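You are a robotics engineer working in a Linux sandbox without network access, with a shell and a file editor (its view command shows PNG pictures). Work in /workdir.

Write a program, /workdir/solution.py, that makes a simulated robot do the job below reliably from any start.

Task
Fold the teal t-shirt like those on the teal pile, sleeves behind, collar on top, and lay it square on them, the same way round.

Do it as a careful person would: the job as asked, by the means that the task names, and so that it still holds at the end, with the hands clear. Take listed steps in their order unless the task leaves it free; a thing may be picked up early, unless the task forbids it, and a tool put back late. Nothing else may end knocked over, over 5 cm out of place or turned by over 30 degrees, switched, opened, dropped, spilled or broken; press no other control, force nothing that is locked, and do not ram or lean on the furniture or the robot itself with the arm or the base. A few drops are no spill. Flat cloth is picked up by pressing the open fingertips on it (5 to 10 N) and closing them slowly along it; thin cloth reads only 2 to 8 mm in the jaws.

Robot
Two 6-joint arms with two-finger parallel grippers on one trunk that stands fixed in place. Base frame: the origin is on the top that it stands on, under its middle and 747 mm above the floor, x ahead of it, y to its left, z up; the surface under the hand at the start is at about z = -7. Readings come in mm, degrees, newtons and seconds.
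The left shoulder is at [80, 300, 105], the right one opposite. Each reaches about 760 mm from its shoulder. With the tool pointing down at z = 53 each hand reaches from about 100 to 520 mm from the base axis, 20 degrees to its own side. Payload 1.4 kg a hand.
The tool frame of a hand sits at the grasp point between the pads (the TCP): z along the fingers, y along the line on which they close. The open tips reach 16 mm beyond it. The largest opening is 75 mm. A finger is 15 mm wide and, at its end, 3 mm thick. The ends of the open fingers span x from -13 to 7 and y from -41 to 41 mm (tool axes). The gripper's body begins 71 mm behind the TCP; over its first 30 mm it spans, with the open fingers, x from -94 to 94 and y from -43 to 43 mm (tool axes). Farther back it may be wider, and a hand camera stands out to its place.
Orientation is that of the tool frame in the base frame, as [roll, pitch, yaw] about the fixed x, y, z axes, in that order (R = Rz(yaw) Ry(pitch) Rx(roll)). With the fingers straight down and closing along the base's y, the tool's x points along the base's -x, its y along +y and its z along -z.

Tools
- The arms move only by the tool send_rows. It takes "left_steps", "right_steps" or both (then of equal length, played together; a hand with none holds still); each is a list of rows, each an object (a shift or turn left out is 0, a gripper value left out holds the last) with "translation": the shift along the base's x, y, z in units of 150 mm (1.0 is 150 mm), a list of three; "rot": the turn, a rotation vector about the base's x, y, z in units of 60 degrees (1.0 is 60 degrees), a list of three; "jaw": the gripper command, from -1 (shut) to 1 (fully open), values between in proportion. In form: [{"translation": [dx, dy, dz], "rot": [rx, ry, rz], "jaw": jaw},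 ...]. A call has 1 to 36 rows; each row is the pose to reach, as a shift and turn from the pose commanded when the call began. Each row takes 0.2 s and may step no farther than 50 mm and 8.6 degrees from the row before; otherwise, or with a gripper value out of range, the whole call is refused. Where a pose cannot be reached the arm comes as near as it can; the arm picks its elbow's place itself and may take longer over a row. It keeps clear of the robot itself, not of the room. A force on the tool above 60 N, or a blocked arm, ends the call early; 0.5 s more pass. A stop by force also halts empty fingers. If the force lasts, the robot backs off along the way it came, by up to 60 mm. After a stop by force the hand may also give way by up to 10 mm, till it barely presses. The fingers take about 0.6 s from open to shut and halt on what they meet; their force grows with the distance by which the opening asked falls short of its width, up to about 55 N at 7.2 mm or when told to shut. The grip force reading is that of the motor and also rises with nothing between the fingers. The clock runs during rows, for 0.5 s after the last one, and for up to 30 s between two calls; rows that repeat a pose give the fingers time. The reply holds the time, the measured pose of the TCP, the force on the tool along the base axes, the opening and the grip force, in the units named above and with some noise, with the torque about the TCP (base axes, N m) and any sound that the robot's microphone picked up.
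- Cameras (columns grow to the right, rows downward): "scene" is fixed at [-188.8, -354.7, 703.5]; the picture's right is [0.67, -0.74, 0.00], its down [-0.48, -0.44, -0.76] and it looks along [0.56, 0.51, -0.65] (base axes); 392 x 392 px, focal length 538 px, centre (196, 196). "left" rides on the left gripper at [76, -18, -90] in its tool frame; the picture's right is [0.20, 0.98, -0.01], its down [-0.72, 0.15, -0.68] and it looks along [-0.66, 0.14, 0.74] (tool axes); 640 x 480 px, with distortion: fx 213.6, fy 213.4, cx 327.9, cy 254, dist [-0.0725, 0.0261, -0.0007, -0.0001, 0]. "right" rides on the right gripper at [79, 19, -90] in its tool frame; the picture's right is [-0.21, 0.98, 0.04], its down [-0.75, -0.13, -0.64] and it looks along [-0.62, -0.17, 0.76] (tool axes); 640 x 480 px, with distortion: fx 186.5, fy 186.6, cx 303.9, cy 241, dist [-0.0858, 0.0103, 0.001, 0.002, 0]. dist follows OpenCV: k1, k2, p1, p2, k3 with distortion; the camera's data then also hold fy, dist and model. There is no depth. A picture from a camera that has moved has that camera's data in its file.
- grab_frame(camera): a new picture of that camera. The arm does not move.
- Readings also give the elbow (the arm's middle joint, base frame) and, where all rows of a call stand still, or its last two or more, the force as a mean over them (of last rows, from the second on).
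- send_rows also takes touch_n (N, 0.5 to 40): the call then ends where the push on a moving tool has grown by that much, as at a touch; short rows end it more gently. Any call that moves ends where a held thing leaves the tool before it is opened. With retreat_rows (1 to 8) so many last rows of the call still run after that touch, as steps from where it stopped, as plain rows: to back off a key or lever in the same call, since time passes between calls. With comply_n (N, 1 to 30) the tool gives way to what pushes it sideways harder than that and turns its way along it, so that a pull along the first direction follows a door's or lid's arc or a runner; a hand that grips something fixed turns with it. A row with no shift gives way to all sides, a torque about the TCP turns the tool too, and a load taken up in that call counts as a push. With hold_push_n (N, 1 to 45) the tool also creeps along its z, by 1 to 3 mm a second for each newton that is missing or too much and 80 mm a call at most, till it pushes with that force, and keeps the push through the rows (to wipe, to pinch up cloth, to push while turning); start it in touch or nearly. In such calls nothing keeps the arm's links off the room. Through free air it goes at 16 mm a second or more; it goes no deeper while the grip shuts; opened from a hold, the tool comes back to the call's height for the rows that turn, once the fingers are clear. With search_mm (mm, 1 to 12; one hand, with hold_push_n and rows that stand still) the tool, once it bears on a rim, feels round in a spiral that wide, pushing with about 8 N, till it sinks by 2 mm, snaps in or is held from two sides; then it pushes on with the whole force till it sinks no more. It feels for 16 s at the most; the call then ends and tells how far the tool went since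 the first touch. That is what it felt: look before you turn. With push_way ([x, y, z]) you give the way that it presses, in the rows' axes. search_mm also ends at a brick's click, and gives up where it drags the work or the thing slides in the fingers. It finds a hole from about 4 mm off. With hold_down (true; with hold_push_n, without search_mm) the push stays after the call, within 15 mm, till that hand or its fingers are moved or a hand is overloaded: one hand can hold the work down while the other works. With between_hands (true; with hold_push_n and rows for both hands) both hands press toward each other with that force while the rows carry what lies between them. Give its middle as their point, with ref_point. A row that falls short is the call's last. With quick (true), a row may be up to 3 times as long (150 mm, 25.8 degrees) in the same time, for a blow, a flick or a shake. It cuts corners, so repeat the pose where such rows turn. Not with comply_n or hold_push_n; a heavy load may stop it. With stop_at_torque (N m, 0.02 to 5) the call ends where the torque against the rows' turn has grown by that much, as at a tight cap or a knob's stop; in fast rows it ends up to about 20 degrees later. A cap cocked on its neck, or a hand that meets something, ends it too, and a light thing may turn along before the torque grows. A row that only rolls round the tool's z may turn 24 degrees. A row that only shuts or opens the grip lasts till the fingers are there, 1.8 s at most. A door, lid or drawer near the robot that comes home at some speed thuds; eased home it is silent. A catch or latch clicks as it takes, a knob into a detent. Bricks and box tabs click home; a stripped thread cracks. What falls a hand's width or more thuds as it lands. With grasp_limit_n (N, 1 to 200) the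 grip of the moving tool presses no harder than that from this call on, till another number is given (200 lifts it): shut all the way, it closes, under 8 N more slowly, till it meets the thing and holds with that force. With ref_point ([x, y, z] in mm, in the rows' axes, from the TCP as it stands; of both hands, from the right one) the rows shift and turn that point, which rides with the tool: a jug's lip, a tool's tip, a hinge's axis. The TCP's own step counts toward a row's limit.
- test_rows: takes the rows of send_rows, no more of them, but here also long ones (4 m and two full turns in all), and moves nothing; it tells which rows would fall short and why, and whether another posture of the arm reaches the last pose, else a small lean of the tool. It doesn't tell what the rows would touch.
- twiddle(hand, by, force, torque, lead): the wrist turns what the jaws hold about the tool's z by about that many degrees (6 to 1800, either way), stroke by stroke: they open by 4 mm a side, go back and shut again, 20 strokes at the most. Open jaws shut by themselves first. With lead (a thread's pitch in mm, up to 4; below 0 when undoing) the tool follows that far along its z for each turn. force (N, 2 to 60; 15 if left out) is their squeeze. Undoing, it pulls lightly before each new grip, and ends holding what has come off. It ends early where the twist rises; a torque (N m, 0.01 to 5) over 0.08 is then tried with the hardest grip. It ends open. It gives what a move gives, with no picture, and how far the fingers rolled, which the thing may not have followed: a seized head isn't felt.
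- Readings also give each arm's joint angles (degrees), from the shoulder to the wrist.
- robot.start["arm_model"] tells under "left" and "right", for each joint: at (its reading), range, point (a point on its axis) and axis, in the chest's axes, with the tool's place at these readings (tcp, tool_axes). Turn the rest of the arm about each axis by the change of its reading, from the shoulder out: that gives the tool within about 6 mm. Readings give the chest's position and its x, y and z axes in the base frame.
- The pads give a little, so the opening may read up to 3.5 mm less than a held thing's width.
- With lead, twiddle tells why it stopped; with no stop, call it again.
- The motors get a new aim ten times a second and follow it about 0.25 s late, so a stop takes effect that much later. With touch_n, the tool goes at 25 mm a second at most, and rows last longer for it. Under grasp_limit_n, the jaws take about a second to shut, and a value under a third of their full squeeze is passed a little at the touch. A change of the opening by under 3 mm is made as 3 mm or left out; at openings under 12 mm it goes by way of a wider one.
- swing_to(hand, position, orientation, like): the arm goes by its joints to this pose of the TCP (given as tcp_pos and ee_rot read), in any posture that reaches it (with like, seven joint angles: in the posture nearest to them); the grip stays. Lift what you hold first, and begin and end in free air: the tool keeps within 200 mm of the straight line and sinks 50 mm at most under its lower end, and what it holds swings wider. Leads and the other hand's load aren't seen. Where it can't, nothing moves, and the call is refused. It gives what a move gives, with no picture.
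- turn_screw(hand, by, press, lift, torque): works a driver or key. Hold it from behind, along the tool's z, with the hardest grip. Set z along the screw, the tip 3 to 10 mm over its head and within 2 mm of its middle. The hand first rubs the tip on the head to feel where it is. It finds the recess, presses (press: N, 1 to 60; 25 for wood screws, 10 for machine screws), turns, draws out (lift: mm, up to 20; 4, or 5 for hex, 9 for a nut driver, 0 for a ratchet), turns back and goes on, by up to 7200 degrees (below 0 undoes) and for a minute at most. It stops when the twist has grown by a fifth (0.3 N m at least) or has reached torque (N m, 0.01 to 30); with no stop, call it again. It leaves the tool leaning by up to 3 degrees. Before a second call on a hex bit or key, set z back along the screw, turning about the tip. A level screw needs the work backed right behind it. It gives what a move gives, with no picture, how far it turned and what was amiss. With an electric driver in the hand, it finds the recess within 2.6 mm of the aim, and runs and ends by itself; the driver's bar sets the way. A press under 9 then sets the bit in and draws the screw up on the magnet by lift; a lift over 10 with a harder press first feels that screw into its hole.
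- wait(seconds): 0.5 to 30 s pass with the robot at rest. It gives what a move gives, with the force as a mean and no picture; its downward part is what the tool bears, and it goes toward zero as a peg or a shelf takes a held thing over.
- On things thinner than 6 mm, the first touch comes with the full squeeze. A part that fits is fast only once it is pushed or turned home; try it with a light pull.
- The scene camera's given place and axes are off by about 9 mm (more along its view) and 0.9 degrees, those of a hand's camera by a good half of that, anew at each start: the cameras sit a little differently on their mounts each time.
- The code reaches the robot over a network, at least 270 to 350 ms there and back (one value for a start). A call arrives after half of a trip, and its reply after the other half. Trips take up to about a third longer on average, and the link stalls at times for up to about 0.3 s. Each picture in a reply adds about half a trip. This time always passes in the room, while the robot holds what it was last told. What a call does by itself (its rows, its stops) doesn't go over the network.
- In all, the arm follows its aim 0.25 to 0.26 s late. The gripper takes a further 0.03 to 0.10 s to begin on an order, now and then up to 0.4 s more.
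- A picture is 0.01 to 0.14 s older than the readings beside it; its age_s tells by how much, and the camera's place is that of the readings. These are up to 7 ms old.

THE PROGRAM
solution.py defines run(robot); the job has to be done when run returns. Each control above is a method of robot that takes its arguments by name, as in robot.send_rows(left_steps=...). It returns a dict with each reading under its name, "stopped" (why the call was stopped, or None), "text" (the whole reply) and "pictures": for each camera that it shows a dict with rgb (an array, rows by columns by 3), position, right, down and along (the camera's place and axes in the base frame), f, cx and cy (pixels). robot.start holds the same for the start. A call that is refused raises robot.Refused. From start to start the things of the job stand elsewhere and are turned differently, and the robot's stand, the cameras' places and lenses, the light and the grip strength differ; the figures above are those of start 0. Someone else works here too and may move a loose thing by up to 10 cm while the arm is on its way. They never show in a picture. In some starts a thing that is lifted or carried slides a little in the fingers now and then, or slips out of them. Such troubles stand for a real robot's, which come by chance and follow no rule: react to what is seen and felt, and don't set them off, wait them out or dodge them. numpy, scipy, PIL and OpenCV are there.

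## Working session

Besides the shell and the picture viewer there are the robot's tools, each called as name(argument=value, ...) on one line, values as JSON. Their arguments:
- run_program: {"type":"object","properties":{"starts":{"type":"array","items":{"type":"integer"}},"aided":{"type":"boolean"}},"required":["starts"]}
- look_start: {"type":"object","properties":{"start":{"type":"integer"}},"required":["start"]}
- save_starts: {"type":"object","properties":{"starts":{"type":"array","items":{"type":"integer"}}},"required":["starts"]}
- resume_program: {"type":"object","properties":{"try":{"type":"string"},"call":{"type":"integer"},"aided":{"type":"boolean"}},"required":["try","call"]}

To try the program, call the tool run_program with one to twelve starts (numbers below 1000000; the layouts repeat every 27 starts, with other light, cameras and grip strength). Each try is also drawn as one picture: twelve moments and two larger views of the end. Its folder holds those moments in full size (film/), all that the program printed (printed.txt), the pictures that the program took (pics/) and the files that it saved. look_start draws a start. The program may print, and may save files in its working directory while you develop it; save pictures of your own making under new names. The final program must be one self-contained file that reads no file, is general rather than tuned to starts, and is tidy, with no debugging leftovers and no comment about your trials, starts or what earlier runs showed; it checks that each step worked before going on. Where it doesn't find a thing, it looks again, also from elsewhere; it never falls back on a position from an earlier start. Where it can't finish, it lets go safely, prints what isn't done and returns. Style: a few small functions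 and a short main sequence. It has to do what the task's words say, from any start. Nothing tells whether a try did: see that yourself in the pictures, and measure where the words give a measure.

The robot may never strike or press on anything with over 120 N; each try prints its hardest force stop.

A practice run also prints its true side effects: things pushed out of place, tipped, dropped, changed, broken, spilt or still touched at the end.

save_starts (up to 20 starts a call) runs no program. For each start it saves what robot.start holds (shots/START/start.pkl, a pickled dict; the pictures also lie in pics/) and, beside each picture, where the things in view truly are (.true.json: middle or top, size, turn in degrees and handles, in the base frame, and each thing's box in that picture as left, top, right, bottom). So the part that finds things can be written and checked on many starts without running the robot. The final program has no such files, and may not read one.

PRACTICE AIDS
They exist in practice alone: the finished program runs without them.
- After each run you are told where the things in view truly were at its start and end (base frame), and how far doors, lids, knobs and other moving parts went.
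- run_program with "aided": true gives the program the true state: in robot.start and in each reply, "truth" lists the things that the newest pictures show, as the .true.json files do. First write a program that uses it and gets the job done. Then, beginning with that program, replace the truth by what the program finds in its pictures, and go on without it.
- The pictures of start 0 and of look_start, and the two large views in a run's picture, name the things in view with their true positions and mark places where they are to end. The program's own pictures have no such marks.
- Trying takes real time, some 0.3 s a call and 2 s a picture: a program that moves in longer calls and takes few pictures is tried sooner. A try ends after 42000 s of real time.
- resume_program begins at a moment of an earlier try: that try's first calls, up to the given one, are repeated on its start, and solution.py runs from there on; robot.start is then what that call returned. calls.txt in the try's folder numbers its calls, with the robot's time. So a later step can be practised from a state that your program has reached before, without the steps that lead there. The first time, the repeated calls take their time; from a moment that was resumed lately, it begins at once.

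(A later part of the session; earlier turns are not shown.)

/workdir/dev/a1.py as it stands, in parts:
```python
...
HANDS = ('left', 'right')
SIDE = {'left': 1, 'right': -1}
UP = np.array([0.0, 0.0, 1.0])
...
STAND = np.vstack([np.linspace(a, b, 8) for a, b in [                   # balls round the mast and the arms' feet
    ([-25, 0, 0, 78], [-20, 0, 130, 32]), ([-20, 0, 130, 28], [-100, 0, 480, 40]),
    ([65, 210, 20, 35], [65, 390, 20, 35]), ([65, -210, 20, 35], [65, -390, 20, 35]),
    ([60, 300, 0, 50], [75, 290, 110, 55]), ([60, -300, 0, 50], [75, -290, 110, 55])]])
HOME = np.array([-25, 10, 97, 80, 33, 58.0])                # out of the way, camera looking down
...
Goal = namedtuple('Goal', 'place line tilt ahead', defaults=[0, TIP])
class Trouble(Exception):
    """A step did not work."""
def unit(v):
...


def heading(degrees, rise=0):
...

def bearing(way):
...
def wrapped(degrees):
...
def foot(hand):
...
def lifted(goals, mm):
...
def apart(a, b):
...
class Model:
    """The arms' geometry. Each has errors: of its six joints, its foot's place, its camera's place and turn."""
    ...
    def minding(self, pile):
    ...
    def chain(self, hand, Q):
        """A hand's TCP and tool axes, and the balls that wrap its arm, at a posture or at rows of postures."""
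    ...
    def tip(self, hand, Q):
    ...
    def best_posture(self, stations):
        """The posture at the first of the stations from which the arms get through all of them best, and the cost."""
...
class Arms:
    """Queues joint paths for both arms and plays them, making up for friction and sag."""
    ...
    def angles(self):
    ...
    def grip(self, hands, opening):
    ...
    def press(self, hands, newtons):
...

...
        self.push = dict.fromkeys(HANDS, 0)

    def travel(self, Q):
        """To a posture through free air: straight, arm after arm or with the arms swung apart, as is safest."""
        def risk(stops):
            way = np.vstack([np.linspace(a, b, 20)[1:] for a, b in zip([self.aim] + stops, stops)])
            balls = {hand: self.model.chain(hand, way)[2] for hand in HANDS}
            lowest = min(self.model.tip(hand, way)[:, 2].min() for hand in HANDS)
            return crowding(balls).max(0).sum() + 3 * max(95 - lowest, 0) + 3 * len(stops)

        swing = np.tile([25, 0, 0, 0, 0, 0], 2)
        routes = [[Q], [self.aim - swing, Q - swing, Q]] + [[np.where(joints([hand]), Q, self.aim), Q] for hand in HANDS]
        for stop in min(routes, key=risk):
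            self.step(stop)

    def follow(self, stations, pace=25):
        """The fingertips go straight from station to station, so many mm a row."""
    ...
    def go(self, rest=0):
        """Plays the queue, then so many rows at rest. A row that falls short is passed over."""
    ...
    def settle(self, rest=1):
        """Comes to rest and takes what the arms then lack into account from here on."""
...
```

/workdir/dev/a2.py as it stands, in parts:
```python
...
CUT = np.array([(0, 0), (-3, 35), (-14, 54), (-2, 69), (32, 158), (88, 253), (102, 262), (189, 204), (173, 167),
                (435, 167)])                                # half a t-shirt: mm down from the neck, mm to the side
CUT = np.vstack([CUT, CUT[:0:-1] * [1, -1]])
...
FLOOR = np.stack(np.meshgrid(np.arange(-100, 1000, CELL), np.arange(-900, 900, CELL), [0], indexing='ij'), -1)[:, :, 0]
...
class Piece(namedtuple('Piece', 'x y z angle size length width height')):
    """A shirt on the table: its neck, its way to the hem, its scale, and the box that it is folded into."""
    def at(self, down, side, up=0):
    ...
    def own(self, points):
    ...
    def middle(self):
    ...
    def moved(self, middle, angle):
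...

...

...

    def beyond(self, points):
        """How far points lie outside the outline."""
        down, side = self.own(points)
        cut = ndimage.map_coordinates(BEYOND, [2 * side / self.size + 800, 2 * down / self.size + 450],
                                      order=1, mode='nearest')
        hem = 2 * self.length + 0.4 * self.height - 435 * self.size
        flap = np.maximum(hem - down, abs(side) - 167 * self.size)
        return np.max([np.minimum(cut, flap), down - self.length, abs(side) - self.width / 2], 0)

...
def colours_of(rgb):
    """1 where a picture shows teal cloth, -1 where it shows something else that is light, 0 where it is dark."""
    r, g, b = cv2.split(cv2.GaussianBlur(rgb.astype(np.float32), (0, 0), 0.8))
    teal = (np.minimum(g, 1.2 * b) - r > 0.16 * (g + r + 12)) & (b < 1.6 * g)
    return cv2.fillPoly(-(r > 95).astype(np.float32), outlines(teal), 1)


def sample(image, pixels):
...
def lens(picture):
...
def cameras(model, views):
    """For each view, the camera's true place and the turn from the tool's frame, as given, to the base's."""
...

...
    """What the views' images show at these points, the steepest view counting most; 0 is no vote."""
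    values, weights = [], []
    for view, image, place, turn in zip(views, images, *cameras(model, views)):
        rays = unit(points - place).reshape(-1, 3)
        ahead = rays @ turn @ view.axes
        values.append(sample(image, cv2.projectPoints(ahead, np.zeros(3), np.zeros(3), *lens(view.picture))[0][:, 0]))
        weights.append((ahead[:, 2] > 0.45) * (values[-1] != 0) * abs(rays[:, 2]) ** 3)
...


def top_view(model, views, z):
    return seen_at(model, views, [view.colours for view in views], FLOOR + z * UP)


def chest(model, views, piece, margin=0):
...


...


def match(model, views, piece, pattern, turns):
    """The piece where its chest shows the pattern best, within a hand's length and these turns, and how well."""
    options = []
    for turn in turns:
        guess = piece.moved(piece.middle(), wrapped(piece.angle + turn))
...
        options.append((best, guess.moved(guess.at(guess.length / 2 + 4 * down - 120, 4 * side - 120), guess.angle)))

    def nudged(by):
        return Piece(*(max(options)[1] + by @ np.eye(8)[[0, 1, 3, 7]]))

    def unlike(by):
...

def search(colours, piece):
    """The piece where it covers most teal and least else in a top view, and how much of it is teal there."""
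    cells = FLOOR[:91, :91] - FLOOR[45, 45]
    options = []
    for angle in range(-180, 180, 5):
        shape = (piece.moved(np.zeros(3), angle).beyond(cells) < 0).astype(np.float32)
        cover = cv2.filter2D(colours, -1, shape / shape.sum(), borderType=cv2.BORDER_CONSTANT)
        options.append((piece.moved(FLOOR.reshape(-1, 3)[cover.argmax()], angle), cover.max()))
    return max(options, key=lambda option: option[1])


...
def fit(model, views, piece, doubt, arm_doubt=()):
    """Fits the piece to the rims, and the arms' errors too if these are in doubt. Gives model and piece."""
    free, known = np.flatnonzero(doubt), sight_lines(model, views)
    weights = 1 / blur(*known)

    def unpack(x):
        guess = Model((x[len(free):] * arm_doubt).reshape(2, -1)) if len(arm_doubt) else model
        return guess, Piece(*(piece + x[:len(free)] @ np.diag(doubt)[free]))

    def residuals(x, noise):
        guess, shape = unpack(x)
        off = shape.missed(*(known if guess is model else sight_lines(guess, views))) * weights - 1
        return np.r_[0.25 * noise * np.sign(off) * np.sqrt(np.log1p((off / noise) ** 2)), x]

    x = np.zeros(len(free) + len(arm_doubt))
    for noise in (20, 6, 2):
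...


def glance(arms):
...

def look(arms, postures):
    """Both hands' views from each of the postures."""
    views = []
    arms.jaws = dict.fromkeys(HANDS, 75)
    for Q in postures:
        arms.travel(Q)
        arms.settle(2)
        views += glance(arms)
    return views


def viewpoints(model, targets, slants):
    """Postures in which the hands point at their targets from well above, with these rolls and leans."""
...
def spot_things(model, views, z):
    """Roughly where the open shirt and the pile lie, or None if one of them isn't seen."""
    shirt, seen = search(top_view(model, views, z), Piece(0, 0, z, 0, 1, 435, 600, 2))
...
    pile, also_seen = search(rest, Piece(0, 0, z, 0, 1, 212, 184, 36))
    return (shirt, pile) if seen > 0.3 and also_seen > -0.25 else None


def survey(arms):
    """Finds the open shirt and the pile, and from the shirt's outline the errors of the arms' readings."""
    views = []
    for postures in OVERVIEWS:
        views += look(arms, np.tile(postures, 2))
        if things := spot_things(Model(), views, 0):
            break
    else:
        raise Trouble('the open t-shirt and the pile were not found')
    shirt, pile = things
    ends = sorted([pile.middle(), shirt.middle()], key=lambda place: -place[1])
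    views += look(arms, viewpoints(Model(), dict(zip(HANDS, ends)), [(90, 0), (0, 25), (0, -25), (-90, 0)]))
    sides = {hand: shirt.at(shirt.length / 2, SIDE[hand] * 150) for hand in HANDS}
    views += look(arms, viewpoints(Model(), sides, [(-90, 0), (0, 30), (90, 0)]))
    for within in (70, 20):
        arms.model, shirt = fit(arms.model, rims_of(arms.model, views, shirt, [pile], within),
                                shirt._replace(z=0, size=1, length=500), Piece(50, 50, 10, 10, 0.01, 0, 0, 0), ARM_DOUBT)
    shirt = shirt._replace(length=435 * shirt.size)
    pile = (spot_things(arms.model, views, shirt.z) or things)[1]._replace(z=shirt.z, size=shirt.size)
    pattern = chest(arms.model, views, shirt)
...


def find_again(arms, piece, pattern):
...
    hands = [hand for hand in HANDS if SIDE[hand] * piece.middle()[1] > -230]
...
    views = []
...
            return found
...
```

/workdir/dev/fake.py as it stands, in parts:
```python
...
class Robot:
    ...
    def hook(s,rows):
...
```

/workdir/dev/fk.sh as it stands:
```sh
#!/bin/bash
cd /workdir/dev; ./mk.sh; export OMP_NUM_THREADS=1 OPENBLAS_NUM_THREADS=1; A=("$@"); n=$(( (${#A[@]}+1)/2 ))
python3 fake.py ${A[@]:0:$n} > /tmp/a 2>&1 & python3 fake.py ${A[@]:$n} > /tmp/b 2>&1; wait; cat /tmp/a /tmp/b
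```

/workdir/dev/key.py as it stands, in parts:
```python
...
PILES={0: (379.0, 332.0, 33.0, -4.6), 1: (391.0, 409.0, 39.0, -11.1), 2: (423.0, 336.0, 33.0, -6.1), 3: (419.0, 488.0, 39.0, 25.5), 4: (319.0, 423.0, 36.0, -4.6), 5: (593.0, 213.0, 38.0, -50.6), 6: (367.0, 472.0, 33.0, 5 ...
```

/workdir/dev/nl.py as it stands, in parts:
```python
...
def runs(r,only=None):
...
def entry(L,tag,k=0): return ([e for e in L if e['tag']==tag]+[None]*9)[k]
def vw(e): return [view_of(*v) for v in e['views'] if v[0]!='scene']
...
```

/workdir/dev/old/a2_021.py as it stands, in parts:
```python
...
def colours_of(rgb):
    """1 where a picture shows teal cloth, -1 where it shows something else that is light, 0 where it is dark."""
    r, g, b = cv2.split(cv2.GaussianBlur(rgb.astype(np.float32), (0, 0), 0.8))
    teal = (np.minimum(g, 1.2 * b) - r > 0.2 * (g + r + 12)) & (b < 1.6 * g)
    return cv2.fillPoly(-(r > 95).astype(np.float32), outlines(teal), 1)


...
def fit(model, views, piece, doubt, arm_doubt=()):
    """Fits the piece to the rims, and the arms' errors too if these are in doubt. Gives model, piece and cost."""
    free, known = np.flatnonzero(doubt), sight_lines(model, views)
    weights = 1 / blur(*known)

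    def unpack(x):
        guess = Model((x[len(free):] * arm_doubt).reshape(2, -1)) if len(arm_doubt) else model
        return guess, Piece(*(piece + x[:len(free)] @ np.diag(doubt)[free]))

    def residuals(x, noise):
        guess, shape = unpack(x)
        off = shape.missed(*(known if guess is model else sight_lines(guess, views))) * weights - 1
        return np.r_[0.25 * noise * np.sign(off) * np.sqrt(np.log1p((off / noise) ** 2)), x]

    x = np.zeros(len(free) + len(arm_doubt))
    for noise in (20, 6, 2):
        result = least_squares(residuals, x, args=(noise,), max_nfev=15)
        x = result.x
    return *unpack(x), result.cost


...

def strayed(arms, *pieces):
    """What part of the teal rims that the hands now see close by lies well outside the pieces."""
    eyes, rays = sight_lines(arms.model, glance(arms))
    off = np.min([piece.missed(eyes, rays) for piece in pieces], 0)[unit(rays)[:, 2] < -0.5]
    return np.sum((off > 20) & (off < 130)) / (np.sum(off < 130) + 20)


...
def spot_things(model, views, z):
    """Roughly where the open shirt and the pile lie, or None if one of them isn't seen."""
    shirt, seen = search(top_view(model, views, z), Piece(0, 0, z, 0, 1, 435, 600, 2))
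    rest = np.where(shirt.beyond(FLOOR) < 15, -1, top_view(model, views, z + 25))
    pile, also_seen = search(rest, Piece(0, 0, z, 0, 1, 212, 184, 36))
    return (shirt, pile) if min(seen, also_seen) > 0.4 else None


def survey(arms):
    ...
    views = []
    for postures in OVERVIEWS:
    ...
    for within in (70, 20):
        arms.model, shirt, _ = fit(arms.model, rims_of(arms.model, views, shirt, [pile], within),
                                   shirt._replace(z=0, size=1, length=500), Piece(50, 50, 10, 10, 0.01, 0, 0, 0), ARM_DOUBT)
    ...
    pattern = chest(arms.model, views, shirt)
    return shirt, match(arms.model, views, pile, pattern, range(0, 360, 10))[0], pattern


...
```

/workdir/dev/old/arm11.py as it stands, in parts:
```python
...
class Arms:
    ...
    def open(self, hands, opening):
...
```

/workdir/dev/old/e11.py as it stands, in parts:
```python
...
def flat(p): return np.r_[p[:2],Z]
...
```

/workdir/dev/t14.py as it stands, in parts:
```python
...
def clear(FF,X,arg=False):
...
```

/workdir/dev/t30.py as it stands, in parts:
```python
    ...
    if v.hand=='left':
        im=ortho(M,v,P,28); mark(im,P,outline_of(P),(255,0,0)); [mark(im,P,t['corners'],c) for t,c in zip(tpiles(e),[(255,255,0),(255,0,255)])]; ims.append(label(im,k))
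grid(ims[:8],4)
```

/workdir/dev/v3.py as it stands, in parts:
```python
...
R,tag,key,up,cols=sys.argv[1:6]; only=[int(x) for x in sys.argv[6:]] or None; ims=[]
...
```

```bash
cd /workdir/dev; python - <<'E'
s=open('a2.py').read()
s=s.replace("> 0.2 * (g + r + 12))","> 0.16 * (g + r + 12))")
old=s[s.index("def seen_at("):s.index("def search(")]
new='''def seen_at(model, views, images, points, steep=0.03):
    """What the views' images show at these points, the steepest view counting most; 0 is no vote."""
    values, weights = [], []
    for view, image, place, turn in zip(views, images, *cameras(model, views)):
        rays = unit(points - place).reshape(-1, 3)
        ahead = rays @ turn @ view.axes
        values.append(sample(image, cv2.projectPoints(ahead, np.zeros(3), np.zeros(3), *lens(view.picture))[0][:, 0]))
        weights.append((ahead[:, 2] > 0.45) * (values[-1] != 0) * abs(rays[:, 2]) ** 3)
    mean = np.sum(np.multiply(values, weights), 0) / (np.sum(weights, 0) + steep)
    return mean.reshape(points.shape[:2]).astype(np.float32)


def top_view(model, views, z):
    return seen_at(model, views, [view.colours for view in views], FLOOR + z * UP)


def chest(model, views, piece, margin=0):
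    """A top view of the print on a piece's chest, 4 mm a cell; what isn't seen counts as plain cloth."""
    cells = np.mgrid[30 - margin:191 + margin:4, -72 - margin:73 + margin:4][..., None]
    seen = seen_at(model, views, [view.pallor for view in views], piece.at(*cells, 0.85 * piece.height), 1e-6)
    seen[seen == 0] = np.median(np.append(seen[seen > 0], 0))
    return cv2.GaussianBlur(seen, (0, 0), 1.5)


def likeness(model, views, piece, pattern, margin=0):
    """How well the chest shows the pattern, up to 1, for each shift within the margin."""
    return cv2.matchTemplate(chest(model, views, piece, margin), pattern, cv2.TM_CCOEFF_NORMED)


def match(model, views, piece, pattern, turns):
    """The piece where its chest shows the pattern best, within a hand's length and these turns, and how well."""
    options = []
    for turn in turns:
        guess = piece.moved(piece.middle(), wrapped(piece.angle + turn))
        _, best, _, (side, down) = cv2.minMaxLoc(likeness(model, views, guess, pattern, 120))
        options.append((best, guess.moved(guess.at(guess.length / 2 + 4 * down - 120, 4 * side - 120), guess.angle)))

    def nudged(by):
        return Piece(*(max(options)[1] + by @ np.eye(8)[[0, 1, 3, 7]]))

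    def unlike(by):
        return (by[3] / 150) ** 2 - likeness(model, views, nudged(by), pattern).max()

    result = minimize(unlike, np.zeros(4), method='Nelder-Mead', options={'initial_simplex': 4 * np.eye(5, 4), 'xatol': 0.1})
    return nudged(result.x), -result.fun


'''
s=s.replace(old,new)
s=s.replace(s[s.index("def strayed("):s.index("def look(")],"")
s=s.replace('''    rest = np.where(shirt.beyond(FLOOR) < 15, -1, top_view(model, views, z + 25))
''','''    rest = np.where(shirt.beyond(FLOOR) < 10, -1, top_view(model, views, z + 25))
''').replace("if min(seen, also_seen) > 0.4 else None","if seen > 0.3 and also_seen > -0.25 else None")
s=s.replace('''    def beyond(self, points):''','''    def offset(self, other):
        """How far its middle lies from the other's, and by how much it is turned against it."""
        return np.linalg.norm(self.middle() - other.middle()), abs(wrapped(self.angle - other.angle))

    def outline(self):
        down, side = np.clip(self.size * CUT, [-50, -self.width / 2], [self.length, self.width / 2]).T
        return self.at(down[:, None], side[:, None])

    def beyond(self, points):''')
s=s[:s.index("    return shirt, match(")]+'''    pile, sure = match(arms.model, views, pile, pattern, range(0, 360, 10))
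    return shirt, pile if sure > 0.8 else find_again(arms, pile, pattern), pattern


def find_again(arms, piece, pattern):
    """Looks at a piece that lies about where it is thought to, from more sides if need be; gives it as it does lie."""
    hands = [hand for hand in HANDS if SIDE[hand] * piece.middle()[1] > -230]
    targets = {hand: piece.middle() + [0, 85 * SIDE[hand] * (len(hands) - 1), 0] for hand in hands}
    views = []
    for slants, turn in (([(-80, 0), (0, 0), (80, 0)], 50), ([(40, 25), (0, -25), (-40, 25)], 180)):
        views += look(arms, viewpoints(arms.model, targets, slants))
        found, sure = match(arms.model, views, piece, pattern, range(-turn, turn + 1, 10))
        if sure > 0.72:
            return found
    raise Trouble('a t-shirt that should lie smooth, with its print on top, was not found')
'''
s=s.replace('''Gives model, piece and cost."""''','''Gives model and piece."""''').replace('''        result = least_squares(residuals, x, args=(noise,), max_nfev=15)
        x = result.x
    return *unpack(x), result.cost''','''        x = least_squares(residuals, x, args=(noise,), max_nfev=15).x
    return unpack(x)''').replace("arms.model, shirt, _ = fit(","arms.model, shirt = fit(").replace("                                   shirt._replace(z=0","                                shirt._replace(z=0")
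open('a2.py','w').write(s)
s=open('a1.py').read()
s=s.replace('''    def travel(self, Q):''','''    def ease(self):
        self.push = dict.fromkeys(HANDS, 0)

    def travel(self, Q):''')
open('a1.py','w').write(s)
E
cat > a3.py <<'E'


# ---------------------------------------------------------------- the ways of the hands
# A way is a list of legs, a leg a list of stations, and a station holds a goal for each hand that takes part.

PINCH = 48                                                  # cloth gathered by the fingers for the side fold
V = dict(uc=36, uf=22, t2=0, longer=2, F2=10, least=3.9, dc=13, df=21, drag=25)


def by_waist(shirt, down, up, taut=8):
    """Goals for hands that hold the shirt's two sides, so far down from its neck and up from the table."""
    return {hand: Goal(shirt.at(down, side * (140 * shirt.size + taut), up), heading(shirt.angle), 0.2 * side)
            for hand, side in SIDE.items()}


def by_ridge(piece, side, out, up, lean=0, skew=0):
    """Goals for hands that hold both ends of a side fold, so far out from the piece's middle line and up."""
    ends = [(V['uc'] - V['t2'] * (up > 0), out, -0.3), (piece.length - V['uf'] + V['t2'] * (up > 0), out + skew, 0.22)][::-side]
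    return {hand: Goal(piece.at(down, side * out, up), heading(piece.angle - side * 90, lean), side * tilt)
            for hand, (down, out, tilt) in zip(HANDS, ends)}


def tilted(*legs):
    """The way with each hand tilted away from its arm's foot all along, if it has to reach far at the start."""
    tilts = {}
    for hand, (place, line, tilt, _) in legs[0][0].items():
        out = place - foot(hand)
        tilts[hand] = np.interp(np.hypot(*out[:2]), (470, 640), (tilt, 0.72 * np.sign(np.cross(line, UP) @ out)))
    return [[{hand: goals[hand]._replace(tilt=tilts[hand]) for hand in HANDS} for goals in leg] for leg in legs]


def halving(shirt, half):
    """The way of the half fold: pinch the waist, lift, drape with the hem half underneath, leave."""
    fold = half.length - 3
    drape = [(217 + V['drag'], 205), (146 + 0.8 * V['drag'], 160), (78 + V['drag'] / 2, 100), (42 + V['drag'] / 4, 50), (22, 16)]
    return tilted([by_waist(shirt, fold, 0, 0)],
                  [by_waist(shirt, fold - 5, 35, 4), by_waist(shirt, fold - 60, 240), by_waist(half, fold - 225 - V['drag'], 240)],
                  [by_waist(half, fold - back, up) for back, up in drape] + [by_waist(half, fold - 17, 9, 4)],
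                  [by_waist(half, fold + 10, 22, 4), by_waist(half, fold + 14, 110, 4)])


def laying(half, pile, side):
    """The way of the side folds: pinch one, lift, lay the other flap on the pile, come back over it, leave."""
    top = Piece(*pile.at(3, 6, pile.height), *pile[3:])._replace(length=half.length)
    edge, skew = pile.width / 2, V['df'] - V['dc']
    grasp, flap = edge - PINCH / 2 - 3, 167 * half.size - edge - 10
    hang, end = grasp + 167 * half.size, grasp + V['dc'] - 5
    over = [(flap - edge + 12, hang + 12, 45), (-edge - 28, hang - flap - 25, 50)]
    back = [(-40, 100, 45), (end - 42, 52, 35), (end - 12, 28, 35, skew), (end, 15, 35, skew)]
    away = [(end + 32, 32, 35, skew), (end + 45, 95, 35, skew)]
    return tilted([by_ridge(half, side, edge, 0)],
                  [by_ridge(half, side, edge - 6, 35), by_ridge(half, side, 20, 170, 15), by_ridge(top, side, 70, 310, 45)],
                  *[[by_ridge(top, side, *spot) for spot in leg] for leg in (over[:1], over[1:], back[:2], back[2:], away)])


def drawing(pile, near, across):
    """The way of the left hand that slides the pile by its top; the cloth lags behind the fingers."""
    shift, turn = near.middle() - pile.middle(), 1.1 * (near.angle - pile.angle)
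    start, shift = pile.middle() + pile.height * UP, shift + 18 * heading(bearing(shift))
    legs = [[{'left': Goal(start + part * shift, heading(pile.angle + part * turn + across))}] for part in np.linspace(0, 1, 5)]
    return legs + [[lifted(legs[-1][0], 80)]]


def pushing(stack, home):
    """The way of the left hand that pushes the pile's lowest shirt along an arc, by a corner if the arc is tight."""
    distance, turn = stack.offset(home)[0], wrapped(home.angle - stack.angle)
    chord = np.clip(abs(turn) / 0.8, distance + 3, distance + 20)
    turn = np.clip(turn, -0.8 * chord, 0.8 * chord)
    course = bearing(home.middle() - stack.middle()) - 0.57 * turn
    behind = course + 180 + 30 * turn / chord
    if abs(turn) > 0.4 * chord:
        behind += 45 - (behind - stack.angle) % 90

    def station(part, clear, up=0):
        tips = []
        for way in (behind - 19, behind + 19):
            radius = np.linalg.norm(2 * heading(way - stack.angle)[:2] / [stack.length, stack.width], 6) ** -1
            tips.append((radius + clear) * heading(way + 0.95 * part * turn))
        gone = chord * part * np.sinc(part * turn / 360) / np.sinc(turn / 360) * heading(course + part * turn / 2)
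        return {'left': Goal(stack.middle() + gone + np.mean(tips, 0) + (8 + up) * UP, unit(tips[0] - tips[1]), 0.25)}

    arc = [station(part, -12) for part in np.linspace(0, 1, 7)]
    return [[station(0, 35)], arc[:1], arc[1:4], arc[4:], [station(1, 30), station(1, 40, 110)]]


def milestones(way):
    return [lifted(way[0][0], 95)] + 2 * way[0] + [leg[-1] for leg in way[1:-1]]


def effort(model, way):
    return model.best_posture(milestones(way))[1]


# ---------------------------------------------------------------- choosing where to work

def on_table(piece, shirt, pile):
    """Whether a piece stays on the part of the table that the shirt and the pile were seen to lie on."""
    known = np.vstack([shirt.outline(), pile.outline(), [shirt.at(*spot) for spot in product((50, 400), (-400, 400))]])
    table = cv2.convexHull(known[:, :2].astype(np.float32))
    return min(cv2.pointPolygonTest(table, point[:2].tolist(), True) for point in piece.outline()) > -25


def half_places(shirt, pile, near, side):
    """For each of several turns, the free place for the half-folded shirt that is most easily reached."""
    def strain(half):
        stations = [by_waist(half, half.length - back, 0) for back in (0, 250)] + 2 * [by_ridge(half, side, 90, 0)]
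        return sum((np.linalg.norm(goals[hand].place - foot(hand)) - 400) ** 4 for goals in stations for hand in HANDS)

    def free(half):
        swept = half.at(*np.mgrid[-45:101:70, -240:241:40].reshape(2, -1, 1))
        gaps = (min(other.beyond(half.outline()).min(), half.beyond(other.outline()).min()) for other in (pile, near))
        return (apart(swept, STAND[:, :3]) - STAND[:, 3]).min() > 20 and min(gaps) > 0 and on_table(half, shirt, pile)

    shape = shirt._replace(length=pile.length + V['longer'], height=10)
    for turn in range(0, 57, 14):
        places = [shape.moved([x, y, 0], side * turn) for x, y in product(range(300, 500, 15), range(-300, 0, 15))]
        yield from islice(filter(free, sorted(places, key=strain)), 1)


def plan(model, shirt, pile):
    """Where to lay the half-folded shirt, where both hands can reach the pile, and which side they take."""
    side, angle = (1, max(pile.angle, 80)) if pile.angle > -30 else (-1, min(pile.angle, -50))
    options = []
    for near in [pile.moved([x, y, 0], angle) for y, x in product((180, 140), (420, 395, 370))] + [pile]:
        if on_table(near, shirt, pile) and min(options, default=[np.inf])[0] > 150:
            options += [(effort(model.minding(pile), halving(shirt, half)) + (half.angle - shirt.angle) ** 2 / 50
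                         + effort(model.minding(near), laying(half, near, side)), half, near, side)
                        for half in half_places(shirt, pile, near, side)]
    if not options:
        raise Trouble('there is no room to fold the t-shirt')
    return min(options)[1:]


# ---------------------------------------------------------------- the job

def approach(arms, piece, pattern, way_for, opening):
    """Hovers at the start of the way for a piece, which is found anew if it has moved. Gives the way and the piece."""
    for attempt in range(4):
        way, arms.jaws = way_for(piece), dict.fromkeys(HANDS, opening)
        arms.travel(arms.model.best_posture(milestones(way))[0])
        arms.settle()
        if attempt and piece.offset(before)[0] < 12 or likeness(arms.model, glance(arms), piece, pattern).max() > 0.6:
            return way, piece
        before, piece = piece, find_again(arms, piece, pattern)._replace(height=piece.height)
    raise Trouble('the t-shirts keep being moved')


def lower(arms, goals, newtons):
    """Sets the fingertips down gently and presses."""
    for height, pace in ((35, 20), (16, 8)):
        arms.follow([lifted(goals, height)], pace)
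        arms.settle()
    arms.follow([lifted(goals, 3)], 6)
    for part in (0.25, 0.5, 0.75, 1):
        arms.press(goals, part * newtons)


def pinch(arms, goals, newtons, least):
    """Closes the fingertips slowly along the cloth; a hand that got too little spreads it and tries again."""
    hands, opening = HANDS, arms.jaws['left']
    lower(arms, goals, newtons)
    for more in (0, 2, 4):
        for jog, gap in enumerate(np.r_[np.linspace(opening, 13, opening // 8), 0]):
            arms.push.update(dict.fromkeys(hands, newtons + more + 0.5 * (1 - jog % 2)))
            arms.grip(hands, gap)
        arms.go(2)
        hands = [hand for hand, gap in zip(HANDS, least) if arms.gap(hand) < gap - more / 4]
        if not hands:
            return arms.ease()
    raise Trouble('the fingers did not get hold of the cloth')


def carry(arms, way, pace):
    """Takes the pinched cloth along the way, feeling that it is still held, and lets it go at the end."""
    for count, leg in enumerate(way[1:-1]):
        if min(map(arms.gap, HANDS)) < 0.9:
            raise Trouble('the t-shirt slipped out of the fingers')
        arms.follow(leg, pace if count else 22)
        arms.settle(1 if count else 3)
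    arms.grip(HANDS, 27)
    arms.follow(way[-1])
    arms.go()


def fold_in_half(arms, shirt, half, pattern):
    way, _ = approach(arms, shirt, pattern, lambda piece: halving(piece, half), 40)
    pinch(arms, way[0][0], 5, (2.3, 2.3))
    carry(arms, way, 20)
    return find_again(arms, half, pattern)


def draw_pile(arms, pile, near, pattern):
    """Slides the pile to where both hands reach it. Gives it as it then lies and as it lay."""
    def best_way(piece):
        return min((drawing(piece, near, across) for across in (0, 90)), key=lambda way: effort(arms.model, way))

    places = []
    while np.greater(pile.offset(near), (35, 18)).any():
        if len(places) == 3:
            raise Trouble('the pile could not be brought within reach')
        way, pile = approach(arms, pile, pattern, best_way, 75)
        places.append(pile)
        lower(arms, way[0][0], 8)
        arms.follow(sum(way[1:-1], []), 14)
        arms.go(1)
        arms.ease()
        arms.follow(way[-1])
        pile = find_again(arms, near, pattern)._replace(height=near.height)
    return pile, (places + [pile])[0]


def pat(arms, stack, side):
    """Presses the folds flat."""
    arms.grip(HANDS, 30)
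    for out in (20 - stack.width / 2, 0, stack.width / 2 - 24):
        goals = by_ridge(stack, side, out, stack.height)
        arms.follow([lifted(goals, 80)])
        arms.follow([lifted(goals, -12)], 14)
        arms.press(HANDS, 9)
        arms.go(1)
        arms.ease()
        arms.follow([lifted(goals, 80)])


def fold_onto_pile(arms, half, pile, side, pattern):
    way, half = approach(arms, half, pattern, lambda piece: laying(piece, pile, side), PINCH)
    pinch(arms, way[0][0], V['F2'], (V['least'], 3)[::-side])
    carry(arms, way, 15)
    stack = pile._replace(height=pile.height + 16, length=half.length)
    pat(arms, stack, side)
    return find_again(arms, stack, pattern)


def push_back(arms, stack, pile, home, pattern):
    """Pushes the pile, with the new shirt as it lies on it, back to its place."""
    home = stack.moved(home.at(*pile.own(stack.middle())), stack.angle + home.angle - pile.angle)
    for _ in range(4):
        if np.greater(stack.offset(home), (22, 14)).any():
            way = pushing(stack, home)
            arms.travel(arms.model.best_posture(milestones(way))[0])
            lower(arms, way[0][0], 0)
            arms.follow(sum(way[1:-1], []), 12)
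            arms.follow(way[-1])
            stack = find_again(arms, home, pattern)
    if np.greater(stack.offset(home), (45, 28)).any():
        raise Trouble('the pile is not back in its place')


def let_go(arms):
    """Sets down what the hands hold, opens them and takes them out of the way."""
    arms.ease()
    with suppress(Trouble, arms.robot.Refused):
        if min(arms.jaws.values()) == 0:
            tips = {hand: arms.model.tip(hand, arms.aim) for hand in HANDS}
            goals = {hand: Goal(np.minimum(tips[hand], [np.inf, np.inf, 80]), arms.model.chain(hand, arms.aim)[1][:, 1])
                     for hand in HANDS}
            arms.follow([goals], 12)
            arms.grip(HANDS, 40)
            arms.follow([lifted(goals, 90)])
        arms.travel(np.tile(HOME, 2))
        arms.go()


def run(robot):
    arms = Arms(robot)
    try:
        shirt, pile, pattern = survey(arms)
        model = arms.model
        half, near, side = plan(model, shirt, pile)
        arms.model = model.minding(pile)
        half = fold_in_half(arms, shirt, half, pattern)
        pile, home = draw_pile(arms, pile, near, pattern)
        arms.model = model.minding(pile)
        stack = fold_onto_pile(arms, half, pile, side, pattern)
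        arms.model = model
        push_back(arms, stack, pile, home, pattern)
        if np.greater(stack.offset(pile), (28, 12)).any():
            raise Trouble('the t-shirt is folded but does not lie square on the pile')
    except (Trouble, robot.Refused) as trouble:
        print('Not done:', trouble)
    let_go(arms)
E
cat > dbg.py <<'E'


import time, pickle, sys
np.set_printoptions(precision=1,suppress=True,linewidth=200)
T0=time.time(); LOG=[]; SEEN=[]; TRUTH={}; ERR=[None]; SURE=[0]; STAGE=[0]
def I(a): return '('+','.join(f'{x:.0f}' for x in np.ravel(a))+')'
def log(*a):
    with open('log.txt','a') as f: print(*a,file=f)
def keep(tag,**k):
    LOG.append(dict(tag=tag,views=SEEN[:],truth=list(TRUTH.values()),errors=ERR[0],**k)); SEEN.clear(); TRUTH.clear(); pickle.dump(LOG,open('log.pkl','wb'))
def note(s,tag,pics=0):
    r=s.reading; m=s.model
    log(tag,round(time.time()-T0),r['clock'],*[f"| {h[0]} {I(m.tip(h,s.aim))} err {I(m.tip(h,s.angles())-m.tip(h,s.aim))} Fz {r[h+'_contact_force'][2]} gap {r[h+'_finger_gap']}" for h in HANDS],
        '| slant',*[f"{57*(y:=m.chain(h,s.angles())[1][:,1])[2]*np.sign(y[0]):.1f}" for h in HANDS],'roll',I(s.angles()[5::6]))
    if pics:
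        for c in ('left','right','scene')[:pics]: s.robot.grab_frame(camera=c)
        keep(tag)
def tell(tag,**k):
    log(tag,round(time.time()-T0),*[f'{n} {I(v)}' for n,v in k.items()]); keep(tag,**{n:tuple(np.ravel(v)) for n,v in k.items()})
class Spy:
    def __init__(s,r): s.r=r; s.start=s.last=r.start; s.Refused=r.Refused
    def grab_frame(s,camera):
        r=s.r.grab_frame(camera=camera); SEEN.append((camera,np.hstack([np.delete(s.last[h+'_joint angles'],2) for h in HANDS]),r['pictures'][camera]))
        for t in r.get('truth',[]): TRUTH[t['name'],'folded' in t['name'] and t['centre'][2]>12]=t
        return r
    def send_rows(s,**k):
        s.last=r=s.r.send_rows(**k)
        if r['stopped'] or 'reach' in r['text'] or 'sound' in r['text']: log('!!STOP',r['clock'],r['stopped'],*[l for l in r['text'].split('\n') if 'reach' in l or 'sound' in l])
        return r
def after(name,hook,owner=None):
    f=getattr(owner,name) if owner else globals()[name]
    def g(*a,**k):
        out=f(*a,**k); hook(sys._getframe(1),out,*a); return out
    setattr(owner,name,g) if owner else globals().update({name:g})
after('survey',lambda fr,out,arms:ERR.__setitem__(0,np.array(list(arms.model.errors.values()))))
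after('match',lambda fr,out,*a:SURE.__setitem__(0,100*out[1]))
after('plan',lambda fr,o,m,shirt,pile:tell('plan',shirt=shirt,pile=pile,near=o[1],half=o[0],side=o[2],sure=SURE[0]))
after('likeness',lambda fr,o,*a:fr.f_code.co_name=='approach' and tell('hover',like=100*o.max()))
def _found(fr,o,*a):
    tag,key={'fold_in_half':('half','half'),'draw_pile':('near','near'),'fold_onto_pile':('end','stack'),'push_back':('back','stack')}.get(fr.f_code.co_name,('again','piece')); tell(tag,**{key:o},sure=SURE[0])
after('find_again',_found)
after('draw_pile',lambda fr,o,*a:any(e['tag']=='near' for e in LOG) or tell('near',near=o[0],sure=0))
after('go',lambda fr,o,s,*a:fr.f_code.co_name=='pinch' and note(s,'shut',2*(fr.f_locals['newtons']>6)),Arms)
def _settled(fr,o,s,*a):
    if fr.f_code.co_name=='carry':
        k=fr.f_locals['count']; note(s,*([('up',3),('down',0)] if len(fr.f_locals['way'])==4 else [('hang',3),('over',0),('over',0),('low',0),('laid',3)])[k])
after('settle',_settled,Arms)
after('carry',lambda fr,o,s,way,p:len(way)>4 and note(s,'loose',3))
E
cat > fakemore.py <<'E'
g.update(likeness=lambda *a:np.ones(1))
E
echo "VARIANTS={}" > var.py; sed -i 's/outline_of(P)/P.outline()/' v3.py; ./fk.sh 0 5 11 16
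cat > t46.py <<'E'
exec(open('/workdir/dev/nl.py').read())
for i,L in runs(21):
    W=vw(L[0])[:6]; M=Model()
    T=top_view(M,W,0); shirt,seen=search(T,Piece(0,0,0,0,1,435,600,2)); rest=np.where(shirt.beyond(FLOOR)<10,-1,top_view(M,W,25)); pile,s2=search(rest,Piece(0,0,0,0,1,212,184,36))
    _,s3=search(np.where(pile.beyond(FLOOR)<40,-1,rest),pile); o=[]
    p=entry(L,'plan')
    if p:
        M=Model(p['errors']); pt=chest(M,vw(p),Piece(*p['shirt']))
        o=[I([100*likeness(M,vw(entry(L,'hover',k)),P.moved(P.middle()+d*heading(P.angle+h),P.angle),pt).max() for d,h in((0,0),(20,90),(20,180))]) for k,P in enumerate([Piece(*p['shirt']),Piece(*entry(L,'half')['half'])])]
        for tag,key in(('plan','pile'),('half','half'),('end','stack')):
            e=entry(L,tag); R,sc=match(M,vw(e),Piece(*e[key]),pt,[0]); o.append(I([*R.offset(Piece(*e[key])),100*sc]))
    print(i,round(seen,2),round(s2,2),round(s3,2),I(pile.middle()[:2]-PILES[i%27][:2]),*o)
E
OMP_NUM_THREADS=1 python t46.py
```

```text
Traceback (most recent call last):
  File "/workdir/dev/fake.py", line 39, in <module>
    costs=[]; pin=g['hover']
                  ~^^^^^^^^^
KeyError: 'hover'
Traceback (most recent call last):
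  File "/workdir/dev/fake.py", line 39, in <module>
    costs=[]; pin=g['hover']
                  ~^^^^^^^^^
KeyError: 'hover'
540 0.89 0.63 0.01 (9,0) (81,25,51) (97,48,33) (1,0,99) (1,0,99) (1,0,98)
542 0.84 0.75 0.02 (13,4) (85,30,48) (90,46,38) (1,0,99) (0,0,99) (0,0,97)
544 0.9 0.29 0.19 (-3,-3) (68,32,48) (97,45,30) (0,0,97) (1,0,99) (2,0,95)
545 0.71 0.37 0.0 (-13,-17)
546 0.82 0.63 0.0 (5,-4) (83,33,54) (53,17,81) (0,0,98) (0,0,99) (0,0,97)
550 0.86 0.61 0.28 (-14,-11) (82,21,49) (97,42,32) (1,0,98) (0,0,99) (1,0,92)
551 0.86 0.72 0.0 (-6,-16) (81,24,46) (86,38,51) (0,0,98) (1,0,97) (1,1,94)
552 0.76 0.65 0.0 (15,6) (73,28,48) (94,44,46) (1,1,97) (0,0,98) (0,0,93)
556 0.7 0.81 0.0 (7,5) (49,8,54) (94,33,30) (0,0,99) (1,0,99) (1,0,91)
558 0.77 0.06 0.01 (-470,-1258)
559 0.9 0.54 0.0 (-3,0) (77,46,40) (91,32,44) (0,0,98) (0,0,99) (2,0,96)
565 0.76 0.58 0.0 (6,-17) (80,26,42) (96,48,38) (0,0,98) (0,0,99) (1,1,96)
```

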